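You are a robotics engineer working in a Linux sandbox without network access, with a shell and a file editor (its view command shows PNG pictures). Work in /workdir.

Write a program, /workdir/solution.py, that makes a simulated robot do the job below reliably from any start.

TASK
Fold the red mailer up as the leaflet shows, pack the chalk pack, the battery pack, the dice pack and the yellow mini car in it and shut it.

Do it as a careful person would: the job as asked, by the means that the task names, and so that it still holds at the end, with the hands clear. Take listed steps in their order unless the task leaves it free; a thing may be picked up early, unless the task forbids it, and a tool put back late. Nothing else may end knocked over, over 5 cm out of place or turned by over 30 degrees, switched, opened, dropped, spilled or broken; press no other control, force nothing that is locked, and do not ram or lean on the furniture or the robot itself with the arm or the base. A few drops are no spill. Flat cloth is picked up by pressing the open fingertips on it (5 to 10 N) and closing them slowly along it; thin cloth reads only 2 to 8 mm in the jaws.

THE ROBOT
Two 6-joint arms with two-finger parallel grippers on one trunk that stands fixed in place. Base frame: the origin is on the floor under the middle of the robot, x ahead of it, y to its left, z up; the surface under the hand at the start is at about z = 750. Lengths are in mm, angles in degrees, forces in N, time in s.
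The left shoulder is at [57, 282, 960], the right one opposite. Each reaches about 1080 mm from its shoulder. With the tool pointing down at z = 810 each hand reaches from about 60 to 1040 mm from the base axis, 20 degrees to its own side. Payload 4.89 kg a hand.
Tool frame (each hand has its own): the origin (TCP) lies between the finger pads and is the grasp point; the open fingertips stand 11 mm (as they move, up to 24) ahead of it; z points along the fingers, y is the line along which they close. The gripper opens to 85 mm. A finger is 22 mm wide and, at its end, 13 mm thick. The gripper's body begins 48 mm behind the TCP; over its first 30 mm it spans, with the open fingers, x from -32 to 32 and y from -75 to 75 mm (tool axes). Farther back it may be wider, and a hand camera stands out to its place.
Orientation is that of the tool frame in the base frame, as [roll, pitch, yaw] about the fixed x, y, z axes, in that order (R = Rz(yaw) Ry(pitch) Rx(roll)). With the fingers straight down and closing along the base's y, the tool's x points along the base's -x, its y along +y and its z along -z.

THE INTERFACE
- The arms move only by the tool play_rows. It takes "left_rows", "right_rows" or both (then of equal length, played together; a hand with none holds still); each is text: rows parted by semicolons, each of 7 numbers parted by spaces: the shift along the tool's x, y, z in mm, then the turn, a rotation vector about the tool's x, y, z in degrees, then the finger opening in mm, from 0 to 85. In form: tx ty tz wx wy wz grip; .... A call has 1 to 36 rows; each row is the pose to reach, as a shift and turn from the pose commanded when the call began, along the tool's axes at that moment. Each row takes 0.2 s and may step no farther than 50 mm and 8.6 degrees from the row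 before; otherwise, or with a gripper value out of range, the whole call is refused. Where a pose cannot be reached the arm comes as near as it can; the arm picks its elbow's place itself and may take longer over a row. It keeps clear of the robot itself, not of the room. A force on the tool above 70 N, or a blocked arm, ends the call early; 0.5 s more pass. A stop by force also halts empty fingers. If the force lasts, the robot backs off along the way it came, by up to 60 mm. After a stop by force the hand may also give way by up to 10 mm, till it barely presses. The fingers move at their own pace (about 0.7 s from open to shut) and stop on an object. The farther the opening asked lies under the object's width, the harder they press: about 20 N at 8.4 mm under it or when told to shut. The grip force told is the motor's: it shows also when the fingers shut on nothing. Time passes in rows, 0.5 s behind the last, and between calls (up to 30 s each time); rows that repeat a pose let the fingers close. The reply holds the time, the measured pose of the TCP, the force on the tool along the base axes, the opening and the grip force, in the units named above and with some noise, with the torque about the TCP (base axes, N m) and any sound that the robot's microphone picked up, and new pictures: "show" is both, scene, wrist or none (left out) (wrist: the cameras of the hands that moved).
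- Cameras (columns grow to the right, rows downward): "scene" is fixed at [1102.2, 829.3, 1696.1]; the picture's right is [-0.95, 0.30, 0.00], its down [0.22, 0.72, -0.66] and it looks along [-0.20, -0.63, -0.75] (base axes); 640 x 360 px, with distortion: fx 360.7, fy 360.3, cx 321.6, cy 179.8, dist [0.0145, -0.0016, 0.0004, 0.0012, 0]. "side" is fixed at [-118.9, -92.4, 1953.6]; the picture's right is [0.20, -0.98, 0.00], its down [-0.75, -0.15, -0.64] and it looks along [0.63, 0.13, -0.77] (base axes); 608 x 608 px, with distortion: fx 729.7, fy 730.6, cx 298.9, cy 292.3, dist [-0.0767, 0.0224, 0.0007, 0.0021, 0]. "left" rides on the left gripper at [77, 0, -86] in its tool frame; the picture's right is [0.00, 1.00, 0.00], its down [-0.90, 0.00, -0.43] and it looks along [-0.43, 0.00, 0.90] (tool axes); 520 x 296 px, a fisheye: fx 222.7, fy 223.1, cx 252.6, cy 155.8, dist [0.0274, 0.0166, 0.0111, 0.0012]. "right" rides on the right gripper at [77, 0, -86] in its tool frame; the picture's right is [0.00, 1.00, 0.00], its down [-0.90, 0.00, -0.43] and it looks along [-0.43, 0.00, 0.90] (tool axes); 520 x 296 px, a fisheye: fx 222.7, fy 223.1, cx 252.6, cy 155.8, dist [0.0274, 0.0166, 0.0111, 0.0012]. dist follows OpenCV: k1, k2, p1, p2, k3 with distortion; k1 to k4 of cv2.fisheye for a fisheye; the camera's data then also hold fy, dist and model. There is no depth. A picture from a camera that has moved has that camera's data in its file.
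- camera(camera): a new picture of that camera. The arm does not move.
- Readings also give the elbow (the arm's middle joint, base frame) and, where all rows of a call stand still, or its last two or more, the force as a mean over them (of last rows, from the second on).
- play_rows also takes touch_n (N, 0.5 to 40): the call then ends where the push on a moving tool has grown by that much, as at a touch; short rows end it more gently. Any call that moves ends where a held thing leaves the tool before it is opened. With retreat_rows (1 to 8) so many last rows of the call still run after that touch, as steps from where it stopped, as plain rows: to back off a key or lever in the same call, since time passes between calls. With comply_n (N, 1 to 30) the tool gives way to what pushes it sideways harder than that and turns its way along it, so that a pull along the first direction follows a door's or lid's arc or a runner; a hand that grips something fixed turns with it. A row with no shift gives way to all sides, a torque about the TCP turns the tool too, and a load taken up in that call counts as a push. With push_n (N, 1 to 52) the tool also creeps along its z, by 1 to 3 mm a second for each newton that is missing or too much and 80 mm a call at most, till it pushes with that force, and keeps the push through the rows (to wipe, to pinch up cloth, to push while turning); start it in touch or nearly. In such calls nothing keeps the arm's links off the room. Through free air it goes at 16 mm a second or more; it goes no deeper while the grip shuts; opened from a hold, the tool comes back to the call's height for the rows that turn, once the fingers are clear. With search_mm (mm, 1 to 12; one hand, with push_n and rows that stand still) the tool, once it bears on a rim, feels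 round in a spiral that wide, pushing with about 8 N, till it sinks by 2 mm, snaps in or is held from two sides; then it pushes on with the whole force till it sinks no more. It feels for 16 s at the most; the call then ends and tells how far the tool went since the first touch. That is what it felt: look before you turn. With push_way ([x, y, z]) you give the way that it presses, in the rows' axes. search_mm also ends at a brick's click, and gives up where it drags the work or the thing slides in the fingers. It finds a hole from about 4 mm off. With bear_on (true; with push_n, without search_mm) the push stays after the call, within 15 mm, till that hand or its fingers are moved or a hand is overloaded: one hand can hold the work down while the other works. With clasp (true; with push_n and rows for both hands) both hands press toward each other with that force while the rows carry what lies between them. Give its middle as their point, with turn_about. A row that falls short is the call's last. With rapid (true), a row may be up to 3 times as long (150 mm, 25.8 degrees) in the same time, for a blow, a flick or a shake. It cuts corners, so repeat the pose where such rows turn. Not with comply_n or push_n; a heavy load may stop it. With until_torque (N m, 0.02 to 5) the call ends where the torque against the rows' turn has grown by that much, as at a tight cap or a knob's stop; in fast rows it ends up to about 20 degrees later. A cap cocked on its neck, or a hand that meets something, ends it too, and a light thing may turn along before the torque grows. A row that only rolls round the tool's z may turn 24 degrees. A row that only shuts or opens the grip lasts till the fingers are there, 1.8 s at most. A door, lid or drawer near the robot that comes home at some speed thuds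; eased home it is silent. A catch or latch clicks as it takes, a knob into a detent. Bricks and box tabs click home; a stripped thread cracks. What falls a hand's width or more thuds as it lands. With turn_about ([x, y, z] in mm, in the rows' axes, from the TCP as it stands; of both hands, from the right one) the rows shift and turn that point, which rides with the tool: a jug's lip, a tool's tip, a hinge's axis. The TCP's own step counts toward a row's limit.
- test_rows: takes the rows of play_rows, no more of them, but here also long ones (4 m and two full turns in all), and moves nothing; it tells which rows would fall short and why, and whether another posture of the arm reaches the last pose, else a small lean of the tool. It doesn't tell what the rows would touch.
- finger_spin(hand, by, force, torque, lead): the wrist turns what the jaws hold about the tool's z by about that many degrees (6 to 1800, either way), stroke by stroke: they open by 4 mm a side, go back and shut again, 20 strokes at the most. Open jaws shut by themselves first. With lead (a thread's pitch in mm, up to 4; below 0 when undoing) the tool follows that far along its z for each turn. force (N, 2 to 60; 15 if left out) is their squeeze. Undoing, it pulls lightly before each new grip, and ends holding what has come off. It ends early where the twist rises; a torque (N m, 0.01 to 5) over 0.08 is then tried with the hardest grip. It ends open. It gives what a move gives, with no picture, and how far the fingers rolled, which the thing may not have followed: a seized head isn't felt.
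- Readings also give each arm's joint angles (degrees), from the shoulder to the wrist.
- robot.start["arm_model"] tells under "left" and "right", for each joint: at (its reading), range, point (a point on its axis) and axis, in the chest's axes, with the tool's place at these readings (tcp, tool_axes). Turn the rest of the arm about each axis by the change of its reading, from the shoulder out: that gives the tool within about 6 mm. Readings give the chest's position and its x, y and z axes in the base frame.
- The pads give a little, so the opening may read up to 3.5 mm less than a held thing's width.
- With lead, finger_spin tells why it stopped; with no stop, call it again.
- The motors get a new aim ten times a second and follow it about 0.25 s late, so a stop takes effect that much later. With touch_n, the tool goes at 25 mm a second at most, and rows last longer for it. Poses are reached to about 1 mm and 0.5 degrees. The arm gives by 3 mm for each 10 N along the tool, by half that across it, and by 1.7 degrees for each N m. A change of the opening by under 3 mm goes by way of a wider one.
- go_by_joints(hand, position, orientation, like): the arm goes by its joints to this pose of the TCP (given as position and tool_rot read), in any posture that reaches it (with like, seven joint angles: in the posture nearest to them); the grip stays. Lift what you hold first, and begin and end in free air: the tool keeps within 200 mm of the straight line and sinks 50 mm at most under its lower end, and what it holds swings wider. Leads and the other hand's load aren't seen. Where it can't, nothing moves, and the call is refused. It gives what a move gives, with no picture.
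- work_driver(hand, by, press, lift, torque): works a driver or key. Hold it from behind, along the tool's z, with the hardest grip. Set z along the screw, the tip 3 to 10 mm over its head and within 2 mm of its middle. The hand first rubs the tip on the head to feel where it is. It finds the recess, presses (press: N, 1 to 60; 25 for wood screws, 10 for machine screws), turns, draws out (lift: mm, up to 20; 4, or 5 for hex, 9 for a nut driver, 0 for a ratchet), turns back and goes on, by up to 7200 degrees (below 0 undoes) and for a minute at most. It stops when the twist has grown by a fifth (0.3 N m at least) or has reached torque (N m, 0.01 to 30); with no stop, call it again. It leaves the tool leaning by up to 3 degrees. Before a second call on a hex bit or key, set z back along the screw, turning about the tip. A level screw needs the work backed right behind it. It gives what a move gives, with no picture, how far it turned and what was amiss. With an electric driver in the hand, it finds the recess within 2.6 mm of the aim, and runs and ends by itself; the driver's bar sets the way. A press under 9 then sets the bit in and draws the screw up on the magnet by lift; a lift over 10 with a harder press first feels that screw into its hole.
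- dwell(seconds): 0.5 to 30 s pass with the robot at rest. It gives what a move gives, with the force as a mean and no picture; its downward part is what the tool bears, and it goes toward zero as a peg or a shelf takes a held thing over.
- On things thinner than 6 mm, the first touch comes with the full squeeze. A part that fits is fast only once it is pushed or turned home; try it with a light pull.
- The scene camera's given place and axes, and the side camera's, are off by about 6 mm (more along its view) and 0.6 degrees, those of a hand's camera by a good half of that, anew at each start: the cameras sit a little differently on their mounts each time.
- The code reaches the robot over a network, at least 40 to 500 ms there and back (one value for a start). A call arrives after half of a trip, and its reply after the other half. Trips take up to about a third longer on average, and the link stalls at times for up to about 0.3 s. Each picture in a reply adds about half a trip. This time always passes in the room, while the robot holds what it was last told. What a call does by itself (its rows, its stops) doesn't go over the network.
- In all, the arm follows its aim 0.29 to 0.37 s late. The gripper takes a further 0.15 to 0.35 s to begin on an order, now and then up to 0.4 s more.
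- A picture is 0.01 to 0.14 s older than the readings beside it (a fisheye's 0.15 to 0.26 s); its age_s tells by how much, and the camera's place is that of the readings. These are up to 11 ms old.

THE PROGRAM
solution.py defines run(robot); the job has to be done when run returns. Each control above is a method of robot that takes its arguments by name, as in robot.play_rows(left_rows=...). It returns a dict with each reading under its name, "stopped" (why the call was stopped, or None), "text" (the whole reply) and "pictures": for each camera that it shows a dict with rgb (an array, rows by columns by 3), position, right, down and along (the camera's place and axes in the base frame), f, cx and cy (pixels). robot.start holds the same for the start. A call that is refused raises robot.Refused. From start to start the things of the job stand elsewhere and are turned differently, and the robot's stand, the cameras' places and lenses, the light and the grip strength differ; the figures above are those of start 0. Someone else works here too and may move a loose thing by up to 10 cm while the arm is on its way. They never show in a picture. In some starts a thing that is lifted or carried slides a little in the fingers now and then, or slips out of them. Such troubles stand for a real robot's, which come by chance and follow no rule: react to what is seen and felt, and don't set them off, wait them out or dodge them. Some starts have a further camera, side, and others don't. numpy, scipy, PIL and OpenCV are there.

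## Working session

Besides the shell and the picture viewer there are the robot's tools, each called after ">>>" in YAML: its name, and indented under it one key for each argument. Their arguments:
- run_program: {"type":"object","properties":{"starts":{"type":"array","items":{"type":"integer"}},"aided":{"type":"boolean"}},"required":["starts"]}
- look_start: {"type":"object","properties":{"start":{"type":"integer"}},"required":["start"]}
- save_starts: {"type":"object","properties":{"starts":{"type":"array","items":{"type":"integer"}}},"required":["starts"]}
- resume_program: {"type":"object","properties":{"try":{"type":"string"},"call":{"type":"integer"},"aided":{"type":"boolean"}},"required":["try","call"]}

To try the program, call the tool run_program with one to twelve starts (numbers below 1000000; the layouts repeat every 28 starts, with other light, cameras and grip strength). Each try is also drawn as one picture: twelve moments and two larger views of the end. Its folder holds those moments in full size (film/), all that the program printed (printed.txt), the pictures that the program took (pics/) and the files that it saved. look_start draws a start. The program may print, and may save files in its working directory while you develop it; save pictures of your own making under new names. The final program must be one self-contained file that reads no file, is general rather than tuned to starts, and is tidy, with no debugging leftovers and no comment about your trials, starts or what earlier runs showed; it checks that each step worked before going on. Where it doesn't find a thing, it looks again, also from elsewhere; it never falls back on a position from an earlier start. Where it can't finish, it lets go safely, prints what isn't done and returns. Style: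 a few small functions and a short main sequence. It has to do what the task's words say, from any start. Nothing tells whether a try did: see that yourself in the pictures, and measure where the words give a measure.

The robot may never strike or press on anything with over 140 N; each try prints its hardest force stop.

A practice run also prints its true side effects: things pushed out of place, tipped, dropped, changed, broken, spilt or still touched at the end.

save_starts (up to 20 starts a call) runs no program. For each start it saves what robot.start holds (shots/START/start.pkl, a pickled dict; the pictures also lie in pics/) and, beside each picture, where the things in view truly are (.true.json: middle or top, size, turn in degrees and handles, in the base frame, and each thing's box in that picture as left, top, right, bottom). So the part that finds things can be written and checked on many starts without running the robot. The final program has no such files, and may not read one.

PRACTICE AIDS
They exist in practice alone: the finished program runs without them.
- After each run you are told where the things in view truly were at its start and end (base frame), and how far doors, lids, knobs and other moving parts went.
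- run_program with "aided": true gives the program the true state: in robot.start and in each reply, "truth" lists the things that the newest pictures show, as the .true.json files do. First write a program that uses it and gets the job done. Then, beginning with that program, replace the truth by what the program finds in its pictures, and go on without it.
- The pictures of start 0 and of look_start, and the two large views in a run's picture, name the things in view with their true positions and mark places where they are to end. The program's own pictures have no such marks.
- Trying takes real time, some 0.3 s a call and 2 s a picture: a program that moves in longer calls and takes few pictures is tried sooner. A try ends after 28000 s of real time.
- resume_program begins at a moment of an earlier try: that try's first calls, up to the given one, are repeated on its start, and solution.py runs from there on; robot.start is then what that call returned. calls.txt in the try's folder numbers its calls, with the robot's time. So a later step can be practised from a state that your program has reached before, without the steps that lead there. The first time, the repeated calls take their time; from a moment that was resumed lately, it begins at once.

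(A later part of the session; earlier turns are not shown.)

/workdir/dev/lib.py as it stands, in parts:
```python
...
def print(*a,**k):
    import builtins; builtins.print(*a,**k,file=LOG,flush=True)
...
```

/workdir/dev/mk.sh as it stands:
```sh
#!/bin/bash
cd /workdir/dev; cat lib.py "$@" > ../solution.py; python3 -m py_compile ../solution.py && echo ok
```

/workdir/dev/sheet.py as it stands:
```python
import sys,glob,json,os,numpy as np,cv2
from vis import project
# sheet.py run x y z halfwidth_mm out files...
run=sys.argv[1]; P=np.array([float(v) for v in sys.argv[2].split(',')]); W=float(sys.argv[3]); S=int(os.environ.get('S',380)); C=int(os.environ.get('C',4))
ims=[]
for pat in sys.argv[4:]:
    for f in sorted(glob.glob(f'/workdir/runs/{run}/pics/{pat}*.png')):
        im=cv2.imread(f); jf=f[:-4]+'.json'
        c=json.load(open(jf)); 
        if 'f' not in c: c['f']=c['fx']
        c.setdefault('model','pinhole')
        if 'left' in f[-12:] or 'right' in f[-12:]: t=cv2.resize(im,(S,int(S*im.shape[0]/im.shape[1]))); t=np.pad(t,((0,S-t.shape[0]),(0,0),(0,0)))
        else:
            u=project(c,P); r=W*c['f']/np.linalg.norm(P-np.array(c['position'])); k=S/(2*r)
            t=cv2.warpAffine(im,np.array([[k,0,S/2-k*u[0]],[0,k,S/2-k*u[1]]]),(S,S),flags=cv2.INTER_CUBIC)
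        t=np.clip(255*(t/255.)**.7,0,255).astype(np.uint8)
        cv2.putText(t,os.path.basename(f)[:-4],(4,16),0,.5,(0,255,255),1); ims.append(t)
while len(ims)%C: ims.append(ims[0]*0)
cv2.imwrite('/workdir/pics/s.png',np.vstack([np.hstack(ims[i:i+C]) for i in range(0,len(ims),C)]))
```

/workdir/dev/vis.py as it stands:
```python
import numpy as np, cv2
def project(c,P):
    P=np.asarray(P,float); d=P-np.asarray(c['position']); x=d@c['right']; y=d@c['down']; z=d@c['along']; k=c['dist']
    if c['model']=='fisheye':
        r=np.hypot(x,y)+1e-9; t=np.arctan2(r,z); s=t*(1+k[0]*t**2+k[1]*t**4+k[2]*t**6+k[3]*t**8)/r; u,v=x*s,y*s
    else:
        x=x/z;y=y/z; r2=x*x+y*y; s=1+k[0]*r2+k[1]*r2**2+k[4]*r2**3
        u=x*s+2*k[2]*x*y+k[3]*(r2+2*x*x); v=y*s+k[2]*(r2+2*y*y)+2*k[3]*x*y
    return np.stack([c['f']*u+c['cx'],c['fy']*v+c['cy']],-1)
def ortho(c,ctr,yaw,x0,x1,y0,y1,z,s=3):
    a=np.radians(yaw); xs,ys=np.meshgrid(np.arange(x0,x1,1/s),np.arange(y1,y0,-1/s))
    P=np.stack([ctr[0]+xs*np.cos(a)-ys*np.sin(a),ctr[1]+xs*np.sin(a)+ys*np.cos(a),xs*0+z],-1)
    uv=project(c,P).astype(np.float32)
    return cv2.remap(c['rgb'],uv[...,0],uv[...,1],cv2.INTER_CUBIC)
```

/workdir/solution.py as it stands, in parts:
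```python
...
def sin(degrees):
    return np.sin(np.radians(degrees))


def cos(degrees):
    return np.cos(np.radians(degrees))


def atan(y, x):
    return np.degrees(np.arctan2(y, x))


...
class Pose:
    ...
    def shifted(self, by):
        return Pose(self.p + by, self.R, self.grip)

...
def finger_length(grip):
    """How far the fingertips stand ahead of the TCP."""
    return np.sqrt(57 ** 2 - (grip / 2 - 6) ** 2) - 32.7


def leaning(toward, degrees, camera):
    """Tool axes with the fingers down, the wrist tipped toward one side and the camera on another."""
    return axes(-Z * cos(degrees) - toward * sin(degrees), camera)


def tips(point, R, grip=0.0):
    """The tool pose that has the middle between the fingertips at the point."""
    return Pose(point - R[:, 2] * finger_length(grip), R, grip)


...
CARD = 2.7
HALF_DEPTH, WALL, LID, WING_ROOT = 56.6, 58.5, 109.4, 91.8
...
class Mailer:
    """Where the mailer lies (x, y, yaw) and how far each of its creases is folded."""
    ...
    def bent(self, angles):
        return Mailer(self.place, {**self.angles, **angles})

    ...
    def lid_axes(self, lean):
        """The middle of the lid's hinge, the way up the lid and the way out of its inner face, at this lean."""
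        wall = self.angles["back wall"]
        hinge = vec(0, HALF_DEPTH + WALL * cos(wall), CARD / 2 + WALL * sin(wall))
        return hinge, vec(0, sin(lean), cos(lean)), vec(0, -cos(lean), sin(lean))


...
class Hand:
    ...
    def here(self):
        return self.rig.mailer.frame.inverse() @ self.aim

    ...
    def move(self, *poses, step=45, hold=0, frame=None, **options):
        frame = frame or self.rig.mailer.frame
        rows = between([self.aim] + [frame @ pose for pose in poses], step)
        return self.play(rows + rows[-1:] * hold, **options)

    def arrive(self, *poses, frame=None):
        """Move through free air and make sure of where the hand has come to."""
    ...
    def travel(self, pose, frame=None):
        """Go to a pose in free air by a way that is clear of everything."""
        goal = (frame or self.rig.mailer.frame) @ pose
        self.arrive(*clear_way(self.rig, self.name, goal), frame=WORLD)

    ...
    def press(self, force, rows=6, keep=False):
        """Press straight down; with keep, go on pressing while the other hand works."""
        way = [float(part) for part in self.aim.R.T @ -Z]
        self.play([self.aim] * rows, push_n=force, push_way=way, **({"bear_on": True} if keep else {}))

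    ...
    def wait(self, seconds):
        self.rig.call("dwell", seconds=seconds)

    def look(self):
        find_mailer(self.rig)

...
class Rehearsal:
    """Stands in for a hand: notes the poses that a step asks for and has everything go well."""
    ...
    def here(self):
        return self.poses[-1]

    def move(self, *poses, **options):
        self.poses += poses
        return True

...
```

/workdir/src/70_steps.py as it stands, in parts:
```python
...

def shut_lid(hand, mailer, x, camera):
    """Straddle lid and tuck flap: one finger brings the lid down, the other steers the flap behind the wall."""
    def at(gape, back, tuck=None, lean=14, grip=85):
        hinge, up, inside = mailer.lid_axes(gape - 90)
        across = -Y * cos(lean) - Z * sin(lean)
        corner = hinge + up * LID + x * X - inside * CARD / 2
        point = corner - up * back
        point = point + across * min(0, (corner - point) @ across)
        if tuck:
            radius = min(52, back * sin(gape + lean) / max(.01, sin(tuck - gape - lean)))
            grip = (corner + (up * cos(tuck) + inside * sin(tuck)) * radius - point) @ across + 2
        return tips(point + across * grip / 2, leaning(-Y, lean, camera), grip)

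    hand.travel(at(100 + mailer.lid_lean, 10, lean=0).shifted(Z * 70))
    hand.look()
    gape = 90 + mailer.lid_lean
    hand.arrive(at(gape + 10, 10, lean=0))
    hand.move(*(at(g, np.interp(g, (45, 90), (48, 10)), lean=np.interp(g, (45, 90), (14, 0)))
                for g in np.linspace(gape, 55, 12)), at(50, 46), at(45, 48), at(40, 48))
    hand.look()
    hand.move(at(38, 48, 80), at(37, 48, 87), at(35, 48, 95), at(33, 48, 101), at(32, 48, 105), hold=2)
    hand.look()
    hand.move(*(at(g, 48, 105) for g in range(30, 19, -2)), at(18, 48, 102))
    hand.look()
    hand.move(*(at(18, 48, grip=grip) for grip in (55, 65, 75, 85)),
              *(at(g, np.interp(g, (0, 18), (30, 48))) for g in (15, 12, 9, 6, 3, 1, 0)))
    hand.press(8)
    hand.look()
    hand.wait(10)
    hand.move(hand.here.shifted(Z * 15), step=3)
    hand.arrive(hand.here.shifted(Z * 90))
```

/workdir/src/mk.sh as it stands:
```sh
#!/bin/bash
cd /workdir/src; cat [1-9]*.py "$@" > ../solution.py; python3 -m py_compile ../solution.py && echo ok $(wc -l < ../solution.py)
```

View /workdir/pics/s.png

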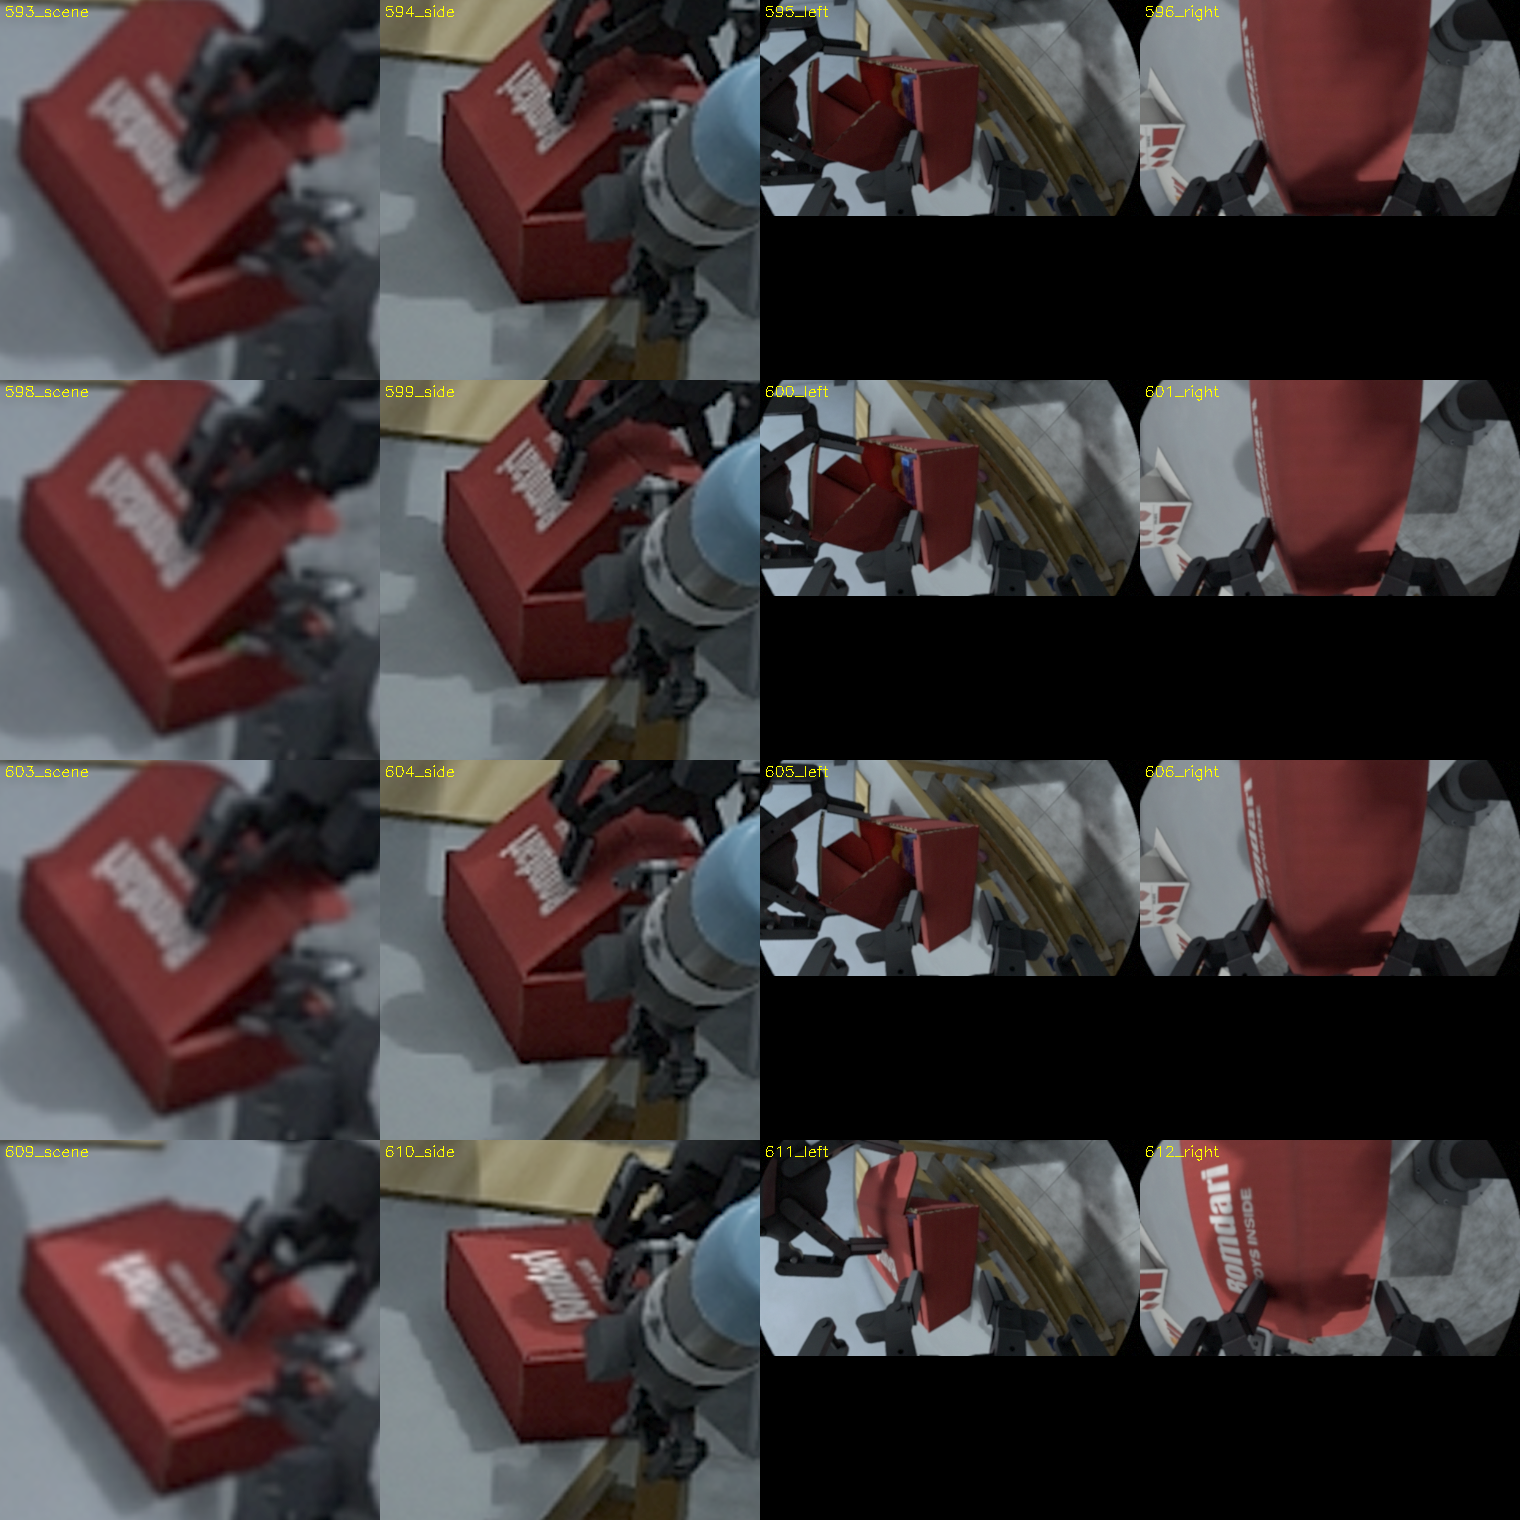

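```bash
cd /workdir/src; python3 - <<'E'
s=open('70_steps.py').read()
i=s.index('def shut_lid')
s=s[:i]+'''def shut_lid(hand, mailer, x, camera):
    """Straddle lid and tuck flap: one fingertip brings the lid down, the other steers the flap behind the wall."""
    span, reach = 46.0, 36.0

    def at(gape, back, lean=0, grip=85):
        hinge, up, inside = mailer.bent({"back wall": 91}).lid_axes(gape - 90)
        across = -Y * cos(lean) - Z * sin(lean)
        corner = hinge + up * (LID + CARD / 2) + x * X - inside * CARD / 2
        point = corner - up * back
        point = point + across * min(0, (corner - point) @ across)
        return tips(point + across * grip / 2, leaning(-Y, lean, camera), grip)

    def steering(gape, tuck):
        back = np.sqrt(span ** 2 - (reach * sin(tuck)) ** 2) - reach * cos(tuck)
        return at(gape, back, atan(reach * sin(tuck), back + reach * cos(tuck)) - gape, span), back

    gape = 90 + mailer.lid_lean
    if gape > 55:
        hand.travel(at(gape + 10, 10).shifted(Z * 70))
        hand.look()
        gape = 90 + mailer.lid_lean
        hand.arrive(at(gape + 10, 10))
        hand.move(*(at(g, np.interp(g, (35, 90), (16, 10))) for g in np.linspace(gape, 35, 16)))
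        hand.move(*(at(35, 16, grip=grip) for grip in np.linspace(85, span, 11)[1:]), hold=2)
    else:
        hand.travel(at(35, 16, grip=span).shifted(Z * 70))
        hand.look()
        hand.move(at(35, 16, grip=span), step=6)
    hand.look()
    hand.move(*(steering(35, tuck)[0] for tuck in range(62, 115, 4)))
    hand.look()
    hand.move(*(steering(g, 114)[0] for g in range(33, 24, -2)), steering(23, 112)[0], steering(22, 108)[0])
    hand.look()
    back = steering(22, 108)[1]
    hand.move(*(at(21, back, lean, span + 24 - lean) for lean in (20, 16, 12, 8, 4, 0)))
    hand.look()
    hand.move(*(at(g, back, grip=70) for g in range(18, -1, -3)))
    hand.press(10)
    hand.look()
    hand.wait(10)
    hand.move(hand.here.shifted(Z * 15), step=3)
    hand.arrive(hand.here.shifted(Z * 90))
'''
open('70_steps.py','w').write(s)
E
./mk.sh dev.py aid.py; cd ..; python3 - <<'E'
import os; os.chdir('/tmp')
exec(open('/workdir/solution.py').read())
m=Mailer((0,0,0),{'back wall':85,'lid':-19,'tuck flap':59})
h=Rehearsal(); shut_lid(h,m,0,X)
for p in h.poses:
    tip=p.p+p.R[:,2]*finger_length(p.grip); a=p.R[:,1]*p.grip/2
    print((tip+a)[1:],(tip-a)[1:],'lean %.0f g %.0f'%(atan(p.R[1,2],-p.R[2,2]),p.grip))
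E
```

```text
ok 1142
[ 33.6 212.6] [118.6 212.6] lean 0 g 85
[ 33.6 142.6] [118.6 142.6] lean 0 g 85
[ 16.9 151.3] [101.9 151.3] lean 0 g 85
[  7.4 154.8] [ 92.4 154.8] lean 0 g 85
[ -2.3 157.5] [ 82.7 157.5] lean 0 g 85
[-12.3 159.4] [ 72.7 159.4] lean 0 g 85
[-22.4 160.4] [ 62.6 160.4] lean 0 g 85
[-32.2 160.3] [ 52.8 160.3] lean 0 g 85
[-41.3 159.1] [ 43.7 159.1] lean 0 g 85
[-50.2 157. ] [ 34.8 157. ] lean 0 g 85
[-58.9 154.1] [ 26.1 154.1] lean 0 g 85
[-67.2 150.5] [ 17.8 150.5] lean 0 g 85
[-75.1 146.1] [  9.9 146.1] lean 0 g 85
[-82.5 141.1] [  2.5 141.1] lean 0 g 85
[-89.3 135.5] [ -4.3 135.5] lean 0 g 85
[-95.6 129.2] [-10.6 129.2] lean 0 g 85
[-101.3  122.5] [-16.3 122.5] lean 0 g 85
[-106.3  115.3] [-21.3 115.3] lean 0 g 85
[-102.4  115.3] [-21.3 115.3] lean 0 g 81
[-98.5 115.3] [-21.3 115.3] lean 0 g 77
[-94.6 115.3] [-21.3 115.3] lean 0 g 73
[-90.7 115.3] [-21.3 115.3] lean 0 g 69
[-86.8 115.3] [-21.3 115.3] lean 0 g 66
[-82.9 115.3] [-21.3 115.3] lean 0 g 62
[-79.  115.3] [-21.3 115.3] lean 0 g 58
[-75.1 115.3] [-21.3 115.3] lean 0 g 54
[-71.2 115.3] [-21.3 115.3] lean 0 g 50
[-67.3 115.3] [-21.3 115.3] lean 0 g 46
[-66.4 108.1] [-21.  115.1] lean 9 g 46
[-65.2 105.9] [-20.  114.4] lean 11 g 46
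[-63.9 103.8] [-18.9 113.7] lean 12 g 46
[-62.3 101.8] [-17.7 112.8] lean 14 g 46
[-60.7  99.9] [-16.3 111.8] lean 15 g 46
[-58.9  98.1] [-14.7 110.7] lean 16 g 46
[-57.   96.5] [-12.9 109.4] lean 16 g 46
[-55.  95.] [-10.9 108. ] lean 17 g 46
[-52.9  93.6] [ -8.8 106.5] lean 16 g 46
[-50.7  92.4] [ -6.5 104.9] lean 16 g 46
[-48.4  91.3] [ -4.  103.2] lean 15 g 46
[-46.1  90.4] [ -1.4 101.4] lean 14 g 46
[-43.7  89.7] [ 1.3 99.5] lean 12 g 46
[-41.2  89.1] [ 4.  97.6] lean 11 g 46
[-42.2  85.7] [ 2.7 95.8] lean 13 g 46
[-43.   82.3] [ 1.5 93.9] lean 15 g 46
[-43.8  78.9] [ 0.3 92. ] lean 17 g 46
[-44.4  75.4] [-0.8 90.1] lean 19 g 46
[-44.9  71.9] [-1.8 88.1] lean 21 g 46
[-46.5  68.4] [-4.3 86.7] lean 24 g 46
[-49.1  66.7] [-7.8 86.9] lean 26 g 46
[-55.2  68.7] [-8.3 85.8] lean 20 g 50
[-60.2  70.9] [-8.3 85.8] lean 16 g 54
[-65.   73.7] [-8.3 85.8] lean 12 g 58
[-69.7  77.2] [-8.3 85.8] lean 8 g 62
[-74.1  81.2] [-8.3 85.8] lean 4 g 66
[-78.3  85.8] [-8.3 85.8] lean 0 g 70
[-79.5  82.4] [-9.5 82.4] lean 0 g 70
[-80.6  79. ] [-10.6  79. ] lean 0 g 70
[-81.5  75.5] [-11.5  75.5] lean 0 g 70
[-82.3  72. ] [-12.3  72. ] lean 0 g 70
[-82.8  68.4] [-12.8  68.4] lean 0 g 70
[-83.2  64.8] [-13.2  64.8] lean 0 g 70
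[-83.3  61.2] [-13.3  61.2] lean 0 g 70
[-83.3  76.2] [-13.3  76.2] lean 0 g 70
[-83.3 166.2] [-13.3 166.2] lean 0 g 70
```

>>> run_program:
  starts: [19,47]
  aided: true

```text
start 19: the program ran to its end; ended at 165 s after 116 calls; force stops 0; side effects: mailer is still touched; picture: runs/044_start19/film.png
truly, at the start (base frame, mm): red mailer middle [685.0, 70.0, 751.0], turned -166.0 degrees; chalk pack middle [514.0, -242.0, 767.0], turned 52.0 degrees; red mailer inside top [686.0, 66.0, 753.0], turned -166.0 degrees; battery pack middle [456.0, -202.0, 767.0], turned 58.0 degrees; dice pack middle [399.0, -161.0, 768.0], turned 64.0 degrees; yellow mini car middle [571.0, -282.0, 769.0], turned 49.0 degrees; goods board middle [485.0, -222.0, 754.0], turned 55.0 degrees; red mailer right front ear middle [544.0, 123.0, 751.0], turned to -0.0 degrees (shut 90.0, open 0.0); red mailer right outer wall middle [556.0, 39.0, 751.0], turned to -0.0 degrees (shut 90.0, open 0.0); red mailer right wall top middle [524.0, 31.0, 751.0], turned to 0.0 degrees (shut 90.0, open 0.0); red mailer right inner wall middle [493.0, 24.0, 751.0], turned to 0.0 degrees (shut 90.0, open 0.0); red mailer right lid wing middle [615.0, -123.0, 751.0], turned to 0.0 degrees (shut 90.0, open 0.0); red mailer front wall middle [665.0, 154.0, 751.0], turned to 0.0 degrees (shut 90.0, open 0.0); red mailer right back ear middle [584.0, -41.0, 751.0], turned to 0.0 degrees (shut 90.0, open 0.0); red mailer back wall middle [706.0, -13.0, 751.0], turned to -0.0 degrees (shut 90.0, open 0.0); red mailer tuck flap middle [745.0, -174.0, 751.0], turned to -0.0 degrees (shut 90.0, open 0.0)
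truly, at the end (base frame, mm): red mailer middle [605.0, 189.0, 752.0], turned -138.0 degrees; chalk pack middle [514.0, -242.0, 767.0], turned 52.0 degrees; red mailer inside top [608.0, 186.0, 753.0], turned -138.0 degrees; battery pack middle [456.0, -202.0, 767.0], turned 58.0 degrees; dice pack middle [399.0, -161.0, 768.0], turned 64.0 degrees; yellow mini car middle [571.0, -282.0, 769.0], turned 49.0 degrees; red mailer front wall middle [554.0, 246.0, 773.0], turned to 47.0 degrees (shut 90.0, open 0.0); red mailer right front ear middle [462.0, 161.0, 772.0], turned to 0.0 degrees (shut 90.0, open 0.0); red mailer right outer wall middle [507.0, 100.0, 752.0], turned to 0.1 degrees (shut 90.0, open 0.0); red mailer right lid wing middle [636.0, -14.0, 756.0], turned to 1.1 degrees (shut 90.0, open 0.0); red mailer back wall middle [663.0, 125.0, 752.0], turned to -0.2 degrees (shut 90.0, open 0.0); red mailer right wall top middle [482.0, 77.0, 752.0], turned to -0.0 degrees (shut 90.0, open 0.0); red mailer left front ear middle [647.0, 329.0, 772.0], turned to 0.0 degrees (shut 90.0, open 0.0); red mailer right back ear middle [570.0, 42.0, 752.0], turned to 0.0 degrees (shut 90.0, open 0.0); red mailer lid middle [720.0, 63.0, 756.0], turned to 4.7 degrees (shut 90.0, open 0.0); red mailer left outer wall middle [704.0, 278.0, 752.0], turned to 0.1 degrees (shut 90.0, open 0.0)
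truly, parts that move: red mailer right front ear turns from 90 (shut) to 0 (open) degrees: -0 at the start, -0 to -0 on the way, 0 at the end; red mailer right outer wall turns from 90 (shut) to 0 (open) degrees: -0 at the start, -0 to 0.1 on the way, 0.1 at the end; red mailer right wall top turns from 90 (shut) to 0 (open) degrees: 0 at the start, 0 to 0 on the way, -0 at the end; red mailer right inner wall turns from 90 (shut) to 0 (open) degrees: 0 at the start, 0 to 0 on the way, -0 at the end; red mailer right lid wing turns from 90 (shut) to 0 (open) degrees: 0 at the start, 0 to 8.5 on the way, 1.1 at the end; red mailer front wall turns from 90 (shut) to 0 (open) degrees: 0 at the start, 0 to 93.7 on the way, 47 at the end; red mailer right back ear turns from 90 (shut) to 0 (open) degrees: 0 at the start, 0 to 0 on the way, 0 at the end; red mailer back wall turns from 90 (shut) to 0 (open) degrees: -0 at the start, -0.2 to 9.4 on the way, -0.2 at the end

start 47: the program ran to its end; ended at 194 s after 114 calls; force stops 0; side effects: mailer is still touched; picture: runs/044_start47/film.png
truly, at the start (base frame, mm): red mailer middle [685.0, 70.0, 751.0], turned -166.0 degrees; chalk pack middle [514.0, -242.0, 767.0], turned 52.0 degrees; red mailer inside top [686.0, 66.0, 753.0], turned -166.0 degrees; battery pack middle [456.0, -202.0, 767.0], turned 58.0 degrees; dice pack middle [399.0, -162.0, 768.0], turned 64.0 degrees; yellow mini car middle [571.0, -282.0, 769.0], turned 49.0 degrees; red mailer right front ear middle [544.0, 123.0, 751.0], turned to -0.0 degrees (shut 90.0, open 0.0); red mailer right outer wall middle [556.0, 39.0, 751.0], turned to -0.0 degrees (shut 90.0, open 0.0); red mailer right wall top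 middle [524.0, 31.0, 751.0], turned to 0.0 degrees (shut 90.0, open 0.0); red mailer right inner wall middle [493.0, 23.0, 751.0], turned to 0.0 degrees (shut 90.0, open 0.0); red mailer front wall middle [665.0, 154.0, 751.0], turned to 0.0 degrees (shut 90.0, open 0.0); goods board middle [485.0, -222.0, 754.0], turned 55.0 degrees; red mailer tuck flap middle [745.0, -174.0, 751.0], turned to -0.0 degrees (shut 90.0, open 0.0); red mailer right back ear middle [584.0, -42.0, 751.0], turned to 0.0 degrees (shut 90.0, open 0.0); red mailer right lid wing middle [615.0, -123.0, 751.0], turned to 0.0 degrees (shut 90.0, open 0.0); red mailer back wall middle [706.0, -14.0, 751.0], turned to -0.0 degrees (shut 90.0, open 0.0)
truly, at the end (base frame, mm): red mailer middle [607.0, 190.0, 751.0], turned -137.0 degrees; chalk pack middle [514.0, -242.0, 767.0], turned 52.0 degrees; red mailer inside top [610.0, 187.0, 753.0], turned -137.0 degrees; battery pack middle [456.0, -202.0, 767.0], turned 58.0 degrees; dice pack middle [399.0, -162.0, 768.0], turned 64.0 degrees; yellow mini car middle [571.0, -282.0, 769.0], turned 49.0 degrees; red mailer front wall middle [555.0, 246.0, 773.0], turned to 47.5 degrees (shut 90.0, open 0.0); red mailer right front ear middle [464.0, 161.0, 772.0], turned to 0.0 degrees (shut 90.0, open 0.0); red mailer right outer wall middle [509.0, 100.0, 752.0], turned to 0.2 degrees (shut 90.0, open 0.0); red mailer right lid wing middle [639.0, -12.0, 767.0], turned to 1.3 degrees (shut 90.0, open 0.0); red mailer back wall middle [665.0, 127.0, 753.0], turned to 1.8 degrees (shut 90.0, open 0.0); red mailer right wall top middle [485.0, 77.0, 752.0], turned to -0.0 degrees (shut 90.0, open 0.0); red mailer tuck flap middle [775.0, 9.0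, 785.0], turned to -0.0 degrees (shut 90.0, open 0.0); red mailer left front ear middle [647.0, 330.0, 772.0], turned to -0.0 degrees (shut 90.0, open 0.0); red mailer right back ear middle [573.0, 43.0, 752.0], turned to 0.1 degrees (shut 90.0, open 0.0); red mailer lid middle [722.0, 66.0, 766.0], turned to 11.5 degrees (shut 90.0, open 0.0)
truly, parts that move: red mailer right front ear turns from 90 (shut) to 0 (open) degrees: -0 at the start, -0 to -0 on the way, 0 at the end; red mailer right outer wall turns from 90 (shut) to 0 (open) degrees: -0 at the start, -0 to 0.2 on the way, 0.2 at the end; red mailer right wall top turns from 90 (shut) to 0 (open) degrees: 0 at the start, 0 to 0 on the way, -0 at the end; red mailer right inner wall turns from 90 (shut) to 0 (open) degrees: 0 at the start, 0 to 0 on the way, -0 at the end; red mailer front wall turns from 90 (shut) to 0 (open) degrees: 0 at the start, 0 to 91.9 on the way, 47.5 at the end; red mailer tuck flap turns from 90 (shut) to 0 (open) degrees: -0 at the start, -0 to -0 on the way, -0 at the end; red mailer right back ear turns from 90 (shut) to 0 (open) degrees: 0 at the start, 0 to 0.1 on the way, 0.1 at the end; red mailer right lid wing turns from 90 (shut) to 0 (open) degrees: 0 at the start, 0 to 9.6 on the way, 1.3 at the end
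```

```bash
cd /workdir; tail -22 runs/044_start19/log.txt | cut -c1-160; grep -n "nip\|scoop" runs/044_start19/trace.txt | tail -18 | cut -c1-230;  grep -n "nip\|scoop" runs/044_start47/trace.txt | tail -16 | cut -c1-230; grep "fold the back" -A6 runs/043_start*/log.txt runs/041*/log.txt | cut -c1-150
```

```text
fold the back wall way 1 right call 84 t 131.5
  look 89 [ 606.  188. -137.] tilt 0 fw=47
  look 97 [ 606.  188. -137.] tilt 0 fw=47
  look 108 [ 605.  189. -138.] tilt 0 fw=47 l=7
  look 116 [ 605.  189. -138.] tilt 0 fw=47 l=5
Traceback (most recent call last):
  File "solution.py", line 1140, in run
    perform(rig, fit[0]); survey(rig); log('  done' if step.done(rig.mailer) else '  NOT DONE', rig.heard)
    ~~~~~~~^^^^^^^^^^^^^
  File "solution.py", line 1062, in perform
    way.work(worker, rig.mailer)
    ~~~~~~~~^^^^^^^^^^^^^^^^^^^^
  File "solution.py", line 967, in <lambda>
    return lambda hand, mailer: work(hand, mailer, **settings)
                                ~~~~^^^^^^^^^^^^^^^^^^^^^^^^^^
  File "solution.py", line 760, in fold_back
    hand.require(mailer.angles["back wall"] > 8, "the lid is still flat")
    ~~~~~~~~~~~~^^^^^^^^^^^^^^^^^^^^^^^^^^^^^^^^^^^^^^^^^^^^^^^^^^^^^^^^^
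  File "solution.py", line 465, in require
    raise Trouble(complaint)
<run_path>.Trouble: the lid is still flat

20:52 65 nip:712 *L [-41.9 -58.5 35.9] F[-3.3 -9.7 1.1] g85.6 R [40.9 10.7 7.7] F[ 6.3 3.2 37.7] g0.1 
21:53 67 nip:714 *L [-39.9 -89.8 56.8] F[ 0.1 -0.2 -0.5] g85.3 R [40.9 10.7 7.7] F[ 5.1 4.3 38.4] g0.1 
22:58 68 scoop:729 *L [-41.1 -84.2 20.6] F[-0.5 0.1 -0.8] g85.3 R [41.3 9.2 7.7] F[ 6.5 3.1 38.4] g0.1 
23:59 74 scoop:730 *L [-39.1 -17. 70. ] F[ 1. -4.6 2.4] g85.3 R [41.1 9.3 7.6] F[ 5.5 2.1 38.8] g0.1 
24:60 76 scoop:731 *L [-39.5 -91.8 65.1] F[-0.9 -0.4 -0.9] g85.3 R [41.1 9.3 7.6] F[ 6.9 2.8 38.3] g0.1 
25:61 78 scoop:732 *L [-39.7 -95.1 82.6] F[-0. -0.9 0.7] g85.3 R [41.1 9.2 7.7] F[ 5.8 1.6 38.2] g0.1 
45:93 143 nip:699 L [ 29.4 -30.1 9.6] F[ 3.4 -0.6 39.4] g0.0 *R [116.5 175. 74.3] F[ 0.1 -0.1 0.8] g85.4 
46:98 144 nip:702 L [ 29.4 -30.1 9.6] F[ 3. -0.5 40.1] g0.0 *R [117.3 177.1 18.3] F[-0.5 0.3 1. ] g85.4 
47:99 146 nip:703 L [ 29.3 -30.1 9.6] F[ 2.4 -0.9 39.3] g0.0 *R [116.3 175. 6.1] F[-0.7 0.5 0. ] g85.4 
48:100 148 nip:704 L [ 29.2 -30.1 9.6] F[ 2.3 0.1 40.2] g0.0 *R [116.2 175.2 1.6] F[ 0. -0.7 2.7] g85.4 
49:101 150 nip:705 L [ 29.3 -30.1 9.6] F[ 2.7 -1. 39. ] g0.0 *R [116. 170.9 1.6] F[0.3 2.1 1.6] g85.4 
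50:102 151 nip:708 L [ 29.3 -30.7 9.6] F[ 2. -3. 40.6] g0.0 *R [117.3 169.4 1.7] F[ 2.7 13.3 0.7] g85.7 
51:103 153 nip:712 L [ 29. -31.2 9.6] F[ 0.5 -4.4 39.4] g0.0 *R [117.6 152.3 60.4] F[ 3.6 12.5 3.5] g85.7 
52:104 155 nip:714 L [ 28.9 -31.3 9.6] F[ 2.6 -4.4 40. ] g0.0 *R [118.3 183.5 56.7] F[ 1. -0.5 0.7] g85.2 
53:109 157 scoop:729 L [ 29.4 -29.2 9.6] F[ 2. -4.6 40. ] g0.0 *R [116.4 180.2 22.8] F[-0. 0.3 -1. ] g85.2 
54:110 161 scoop:730 L [ 29.4 -31.2 11.7] F[ 1.3 -10.8 41.1] g0.0 *R [118.8 92.5 145.7] F[ 0.9 1.1 -0.8] g85.2 
55:111 163 scoop:731 L [ 29.3 -29.6 9.7] F[ 1.2 -5.7 38.9] g0.0 *R [118.5 190.1 78.8] F[-0.3 1. 0. ] g85.2 
56:112 165 scoop:732 L [ 29.3 -29.6 9.7] F[ 2. -4.6 38.4] g0.0 *R [117.5 193.1 114.8] F[-0.3 -0.3 -0.4] g85.2 
23:59 86 scoop:729 *L [-39.3 -83.2 21.8] F[-0.5 -0.4 0.5] g85.5 R [39.1 10.3 7.7] F[ 7.5 3.2 38.4] g0.1 
24:60 91 scoop:730 *L [-39.3 -17.9 68.9] F[-1.3 -3.2 2.2] g85.5 R [38.9 10.3 7.7] F[ 6.4 2.4 38.8] g0.1 
25:61 94 scoop:731 *L [-39.2 -93.1 62.3] F[0.3 0.5 0.2] g85.5 R [38.9 10.3 7.7] F[ 6.2 2. 38.6] g0.1 
26:62 96 scoop:732 *L [-39.8 -96.9 80.5] F[ 0.7 -0.4 0.2] g85.5 R [38.9 10.3 7.7] F[ 6. 2.1 38. ] g0.1 
43:91 166 nip:699 L [ 31.9 -28.8 9.8] F[ 5.3 0.8 39.7] g0.1 *R [118.7 174.5 76.6] F[-0.6 -0.9 -0.1] g85.2 
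44:96 170 nip:702 L [ 31.8 -28.9 9.7] F[ 3.5 -1.2 39.8] g0.1 *R [113.8 177.3 15.9] F[-0.5 0.3 -0.1] g85.2 
45:97 171 nip:703 L [ 31.7 -28.8 9.7] F[ 3. 1.2 39.9] g0.1 *R [118.2 175. 6.4] F[0.3 0.6 0.2] g85.2 
46:98 173 nip:704 L [ 31.7 -28.8 9.8] F[ 3.3 -0. 39.6] g0.1 *R [117.9 175.3 1.5] F[-0.4 -0.6 4.2] g85.2 
47:99 175 nip:705 L [ 31.7 -28.8 9.7] F[ 2.2 -0.4 40.3] g0.1 *R [117.9 170.4 1.1] F[-0.2 1.5 0.8] g85.2 
48:100 176 nip:708 L [ 31.6 -28.9 9.7] F[ 2.4 -0.8 40.7] g0.1 *R [118.1 169.8 1.1] F[ 0.9 14.1 2.4] g85.7 
49:101 179 nip:712 L [ 31.7 -29.4 9.7] F[ 3.4 -2.8 39.5] g0.1 *R [118.3 150.2 59.4] F[ 3.7 10.2 4.1] g85.7 
50:102 181 nip:714 L [ 31.6 -29.5 9.7] F[ 2. -2.4 39.8] g0.1 *R [116.7 183.4 54.1] F[-0.6 0.3 -0.3] g85.5 
51:107 184 scoop:729 L [ 32.3 -28.7 9.7] F[ 2.2 -1.9 39.9] g0.1 *R [116. 179.7 20.1] F[-0.1 -0.3 0. ] g85.5 
52:108 188 scoop:730 L [ 31.9 -30.2 11.3] F[ 2.6 -7.8 40.5] g0.1 *R [118. 93. 150.4] F[0.6 2.2 1. ] g85.5 
53:109 191 scoop:731 L [ 32. -29. 9.7] F[ 2. -5. 40.2] g0.1 *R [118.4 188. 79.2] F[-0.7 0.9 -0.4] g85.5 
54:110 192 scoop:732 L [ 32. -29. 9.7] F[ 2.7 -4. 41. ] g0.1 *R [118.4 192.8 117.1] F[-0.1 -0.4 -0.3] g85.5 
runs/043_start19/log.txt:fold the back wall way 1 right call 83 t 101.8
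runs/043_start19/log.txt-  look 89 [ 687.   69. -167.] tilt 0 fw=48
runs/043_start19/log.txt-  look 97 [ 687.   68. -167.] tilt 0 fw=48
runs/043_start19/log.txt-  look 110 [ 687.   70. -168.] tilt 0 fw=48 l=9
runs/043_start19/log.txt-  look 118 [ 688.   70. -168.] tilt 0 fw=47 bw=18 l=10
runs/043_start19/log.txt-  look 134 [ 688.   70. -168.] tilt 0 fw=47 bw=93 l=-16 rbe=-40 lbe=-40
runs/043_start19/log.txt-  done 
--
runs/043_start75/log.txt:fold the back wall way 1 right call 71 t 110.5
runs/043_start75/log.txt-  look 76 [ 686.   69. -167.] tilt 0 fw=49
runs/043_start75/log.txt-  look 83 [ 687.   69. -167.] tilt 0 fw=49
runs/043_start75/log.txt-  look 94 [ 687.   70. -167.] tilt 0 fw=49 l=8
runs/043_start75/log.txt-  look 102 [ 688.   70. -167.] tilt 0 fw=49 bw=19 l=10
runs/043_start75/log.txt-  look 116 [ 688.   71. -167.] tilt 0 fw=49 bw=94 l=-17 rbe=-42 lbe=-42
runs/043_start75/log.txt-  done 
--
runs/041_start19/log.txt:fold the back wall way 1 right call 36 t 55.1
runs/041_start19/log.txt-  look 40 [ 687.   69. -167.] tilt 0 fw=48
runs/041_start19/log.txt-  look 46 [ 687.   69. -167.] tilt 0 fw=48
runs/041_start19/log.txt-  look 56 [ 687.   70. -167.] tilt 0 fw=48 l=7
runs/041_start19/log.txt-  look 63 [ 688.   70. -167.] tilt 0 fw=48 bw=19 l=9
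runs/041_start19/log.txt-  look 76 [ 688.   71. -168.] tilt 0 fw=48 bw=94 l=-18 rbe=-42 lbe=-42
runs/041_start19/log.txt-  done 
--
runs/041_start47/log.txt:fold the back wall way 1 right call 33 t 60.5
runs/041_start47/log.txt-  look 36 [ 686.   69. -167.] tilt 0 fw=49
runs/041_start47/log.txt-  look 41 [ 686.   69. -167.] tilt 0 fw=49
runs/041_start47/log.txt-  look 51 [ 686.   70. -167.] tilt 0 fw=49 l=11
runs/041_start47/log.txt-  look 57 [ 687.   70. -167.] tilt 0 fw=49 bw=17 l=13
runs/041_start47/log.txt-  look 69 [ 687.   70. -168.] tilt 0 fw=49 bw=94 l=-17 rbe=-42 lbe=-42
runs/041_start47/log.txt-  done 
```

```bash
cd /workdir; grep -n "nip\|scoop" runs/043_start19/trace.txt | sed -n 15,32p | cut -c1-230; cat runs/044_start19/log.txt | head -30 | cut -c1-150; ls runs/044_start19/pics | grep png | tail -12 | tr '\n' ' '; ls runs/044_start19/film
```

```text
29:65 77 nip:708 *L [-41.4 -69.7 1.3] F[ -2.2 -14.4 4.3] g85.5 R [41.3 11.4 7.5] F[ 6.2 2.7 38.9] g0.2 
30:66 80 nip:712 *L [-39.5 -56.4 35.5] F[ 0. -4.4 -2.5] g85.3 R [41.3 11.5 7.5] F[ 6.7 2.4 39.1] g0.2 
31:67 81 nip:714 *L [-40.1 -89.3 56.7] F[-0.7 0.5 1. ] g85.3 R [41.3 11.5 7.5] F[ 5.5 2.6 38.9] g0.2 
32:72 83 scoop:729 *L [-40.3 -83.2 18.7] F[ 0.3 0. -0.2] g85.3 R [41. 10.4 7.5] F[ 6.1 2.8 39.2] g0.2 
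33:73 88 scoop:730 *L [-40.5 -17.3 73.1] F[-0. -3.7 -0.7] g85.3 R [40.9 10.5 7.5] F[ 5.9 2.3 38.8] g0.2 
34:74 91 scoop:731 *L [-39.3 -94. 66.9] F[ 0.1 0.1 -0.7] g85.3 R [40.7 10.7 7.6] F[ 6. 2.3 38.2] g0.2 
35:75 92 scoop:732 *L [-39.4 -97.1 84.3] F[-1. -0.4 0.2] g85.3 R [40.7 10.7 7.7] F[ 5.3 2.1 38.2] g0.2 
44:92 114 nip:699 L [ 30.3 -31.7 9.7] F[ 8.7 -0.4 37.8] g0.0 *R [121.2 175.8 79. ] F[-0. -1. -0.7] g85.5 
45:93 116 nip:699 L [ 30.1 -31.7 9.7] F[ 8.2 -0.8 37.8] g0.0 *R [116.4 176.6 76.2] F[0. 0.9 0. ] g85.5 
46:98 117 nip:702 L [ 29.9 -32.7 9.7] F[ 7.5 -0.3 38.4] g0.0 *R [114.1 175.5 11.2] F[0.1 0.4 0.3] g85.5 
47:99 118 nip:702 L [ 29.8 -32.6 9.7] F[ 5.9 -0.5 38. ] g0.0 *R [118. 176.9 16.6] F[ 0.3 0.4 -0.1] g85.5 
48:100 119 nip:703 L [ 29.8 -32.6 9.7] F[ 7.1 -0.6 38.2] g0.0 *R [116.3 176. 6.5] F[-0.3 -0.7 -0.5] g85.5 
49:101 121 nip:704 L [ 29.7 -32.6 9.7] F[ 6.8 0.1 38.4] g0.0 *R [116.5 176.2 1.6] F[0.1 0.7 4.4] g85.5 
50:102 123 nip:705 L [ 29.7 -32.6 9.7] F[ 6.5 0. 37.1] g0.0 *R [116. 170.6 1.5] F[-1.6 1.3 0.6] g85.5 
51:103 124 nip:708 L [ 29.6 -33. 9.7] F[ 7.1 -2. 38. ] g0.0 *R [116.8 169.6 1.4] F[ 0.2 12.3 2.4] g85.4 
52:104 125 nip:708 L [ 29.6 -33.3 9.6] F[ 6.7 -3.3 37.4] g0.0 *R [117.1 168.4 1.1] F[ 1.7 15.2 1.4] g85.4 
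53:105 127 nip:712 L [ 29.3 -33.9 9.5] F[ 5.9 -5. 37.7] g0.0 *R [117.7 150.1 59.5] F[ 1.5 10.5 4.5] g85.4 
54:106 129 nip:714 L [ 29.3 -33.8 9.6] F[ 5.8 -4.4 40. ] g0.0 *R [116.8 184.2 53.7] F[-0.5 -0.8 0.1] g85.6 
  look 4 [ 685.   70. -166.] tilt 0 
  look 10 [ 685.   70. -166.] tilt 0 
True
  look 15 [ 685.   70. -166.] tilt 0 
True
  look 21 [ 685.   70. -166.] tilt 0 
True
  look 27 [ 685.   70. -166.] tilt 0 
True
  look 33 [ 685.   70. -166.] tilt 0 
raise the front wall way 16 left call 34 t 43.1
  look 39 [ 685.   70. -166.] tilt 0 
  look 46 [ 686.   71. -166.] tilt 0 
  look 57 [ 687.   69. -167.] tilt 0 fw=14
  look 71 [ 686.   68. -167.] tilt 0 fw=48
  done 
slid to [ 606.  188. -137.]
  look 84 [ 606.  188. -137.] tilt 0 fw=47
fold the back wall way 1 right call 84 t 131.5
  look 89 [ 606.  188. -137.] tilt 0 fw=47
  look 97 [ 606.  188. -137.] tilt 0 fw=47
  look 108 [ 605.  189. -138.] tilt 0 fw=47 l=7
  look 116 [ 605.  189. -138.] tilt 0 fw=47 l=5
Traceback (most recent call last):
  File "solution.py", line 1140, in run
    perform(rig, fit[0]); survey(rig); log('  done' if step.done(rig.mailer) else '  NOT DONE', rig.heard)
    ~~~~~~~^^^^^^^^^^^^^
  File "solution.py", line 1062, in perform
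    way.work(worker, rig.mailer)
    ~~~~~~~~^^^^^^^^^^^^^^^^^^^^
108_scene.png 109_side.png 110_left.png 111_right.png 120_scene.png 121_side.png 122_left.png 123_right.png 129_scene.png 130_side.png 131_left.png 132_right.png 00_0s.png
01_8s.png
02_21s.png
03_37s.png
04_47s.png
05_62s.png
06_74s.png
07_89s.png
08_129s.png
09_143s.png
10_155s.png
11_165s.png
```

```bash
cd /workdir/dev; python3 - <<'E'
import glob,os
fs=sorted(glob.glob('/workdir/runs/044_start19/pics/*.png'))[-12:]
os.system('python3 sheet.py 044_start19 680,60,770 220 '+' '.join(os.path.basename(f)[:-4] for f in fs))
E
```

```text
(no output)
```

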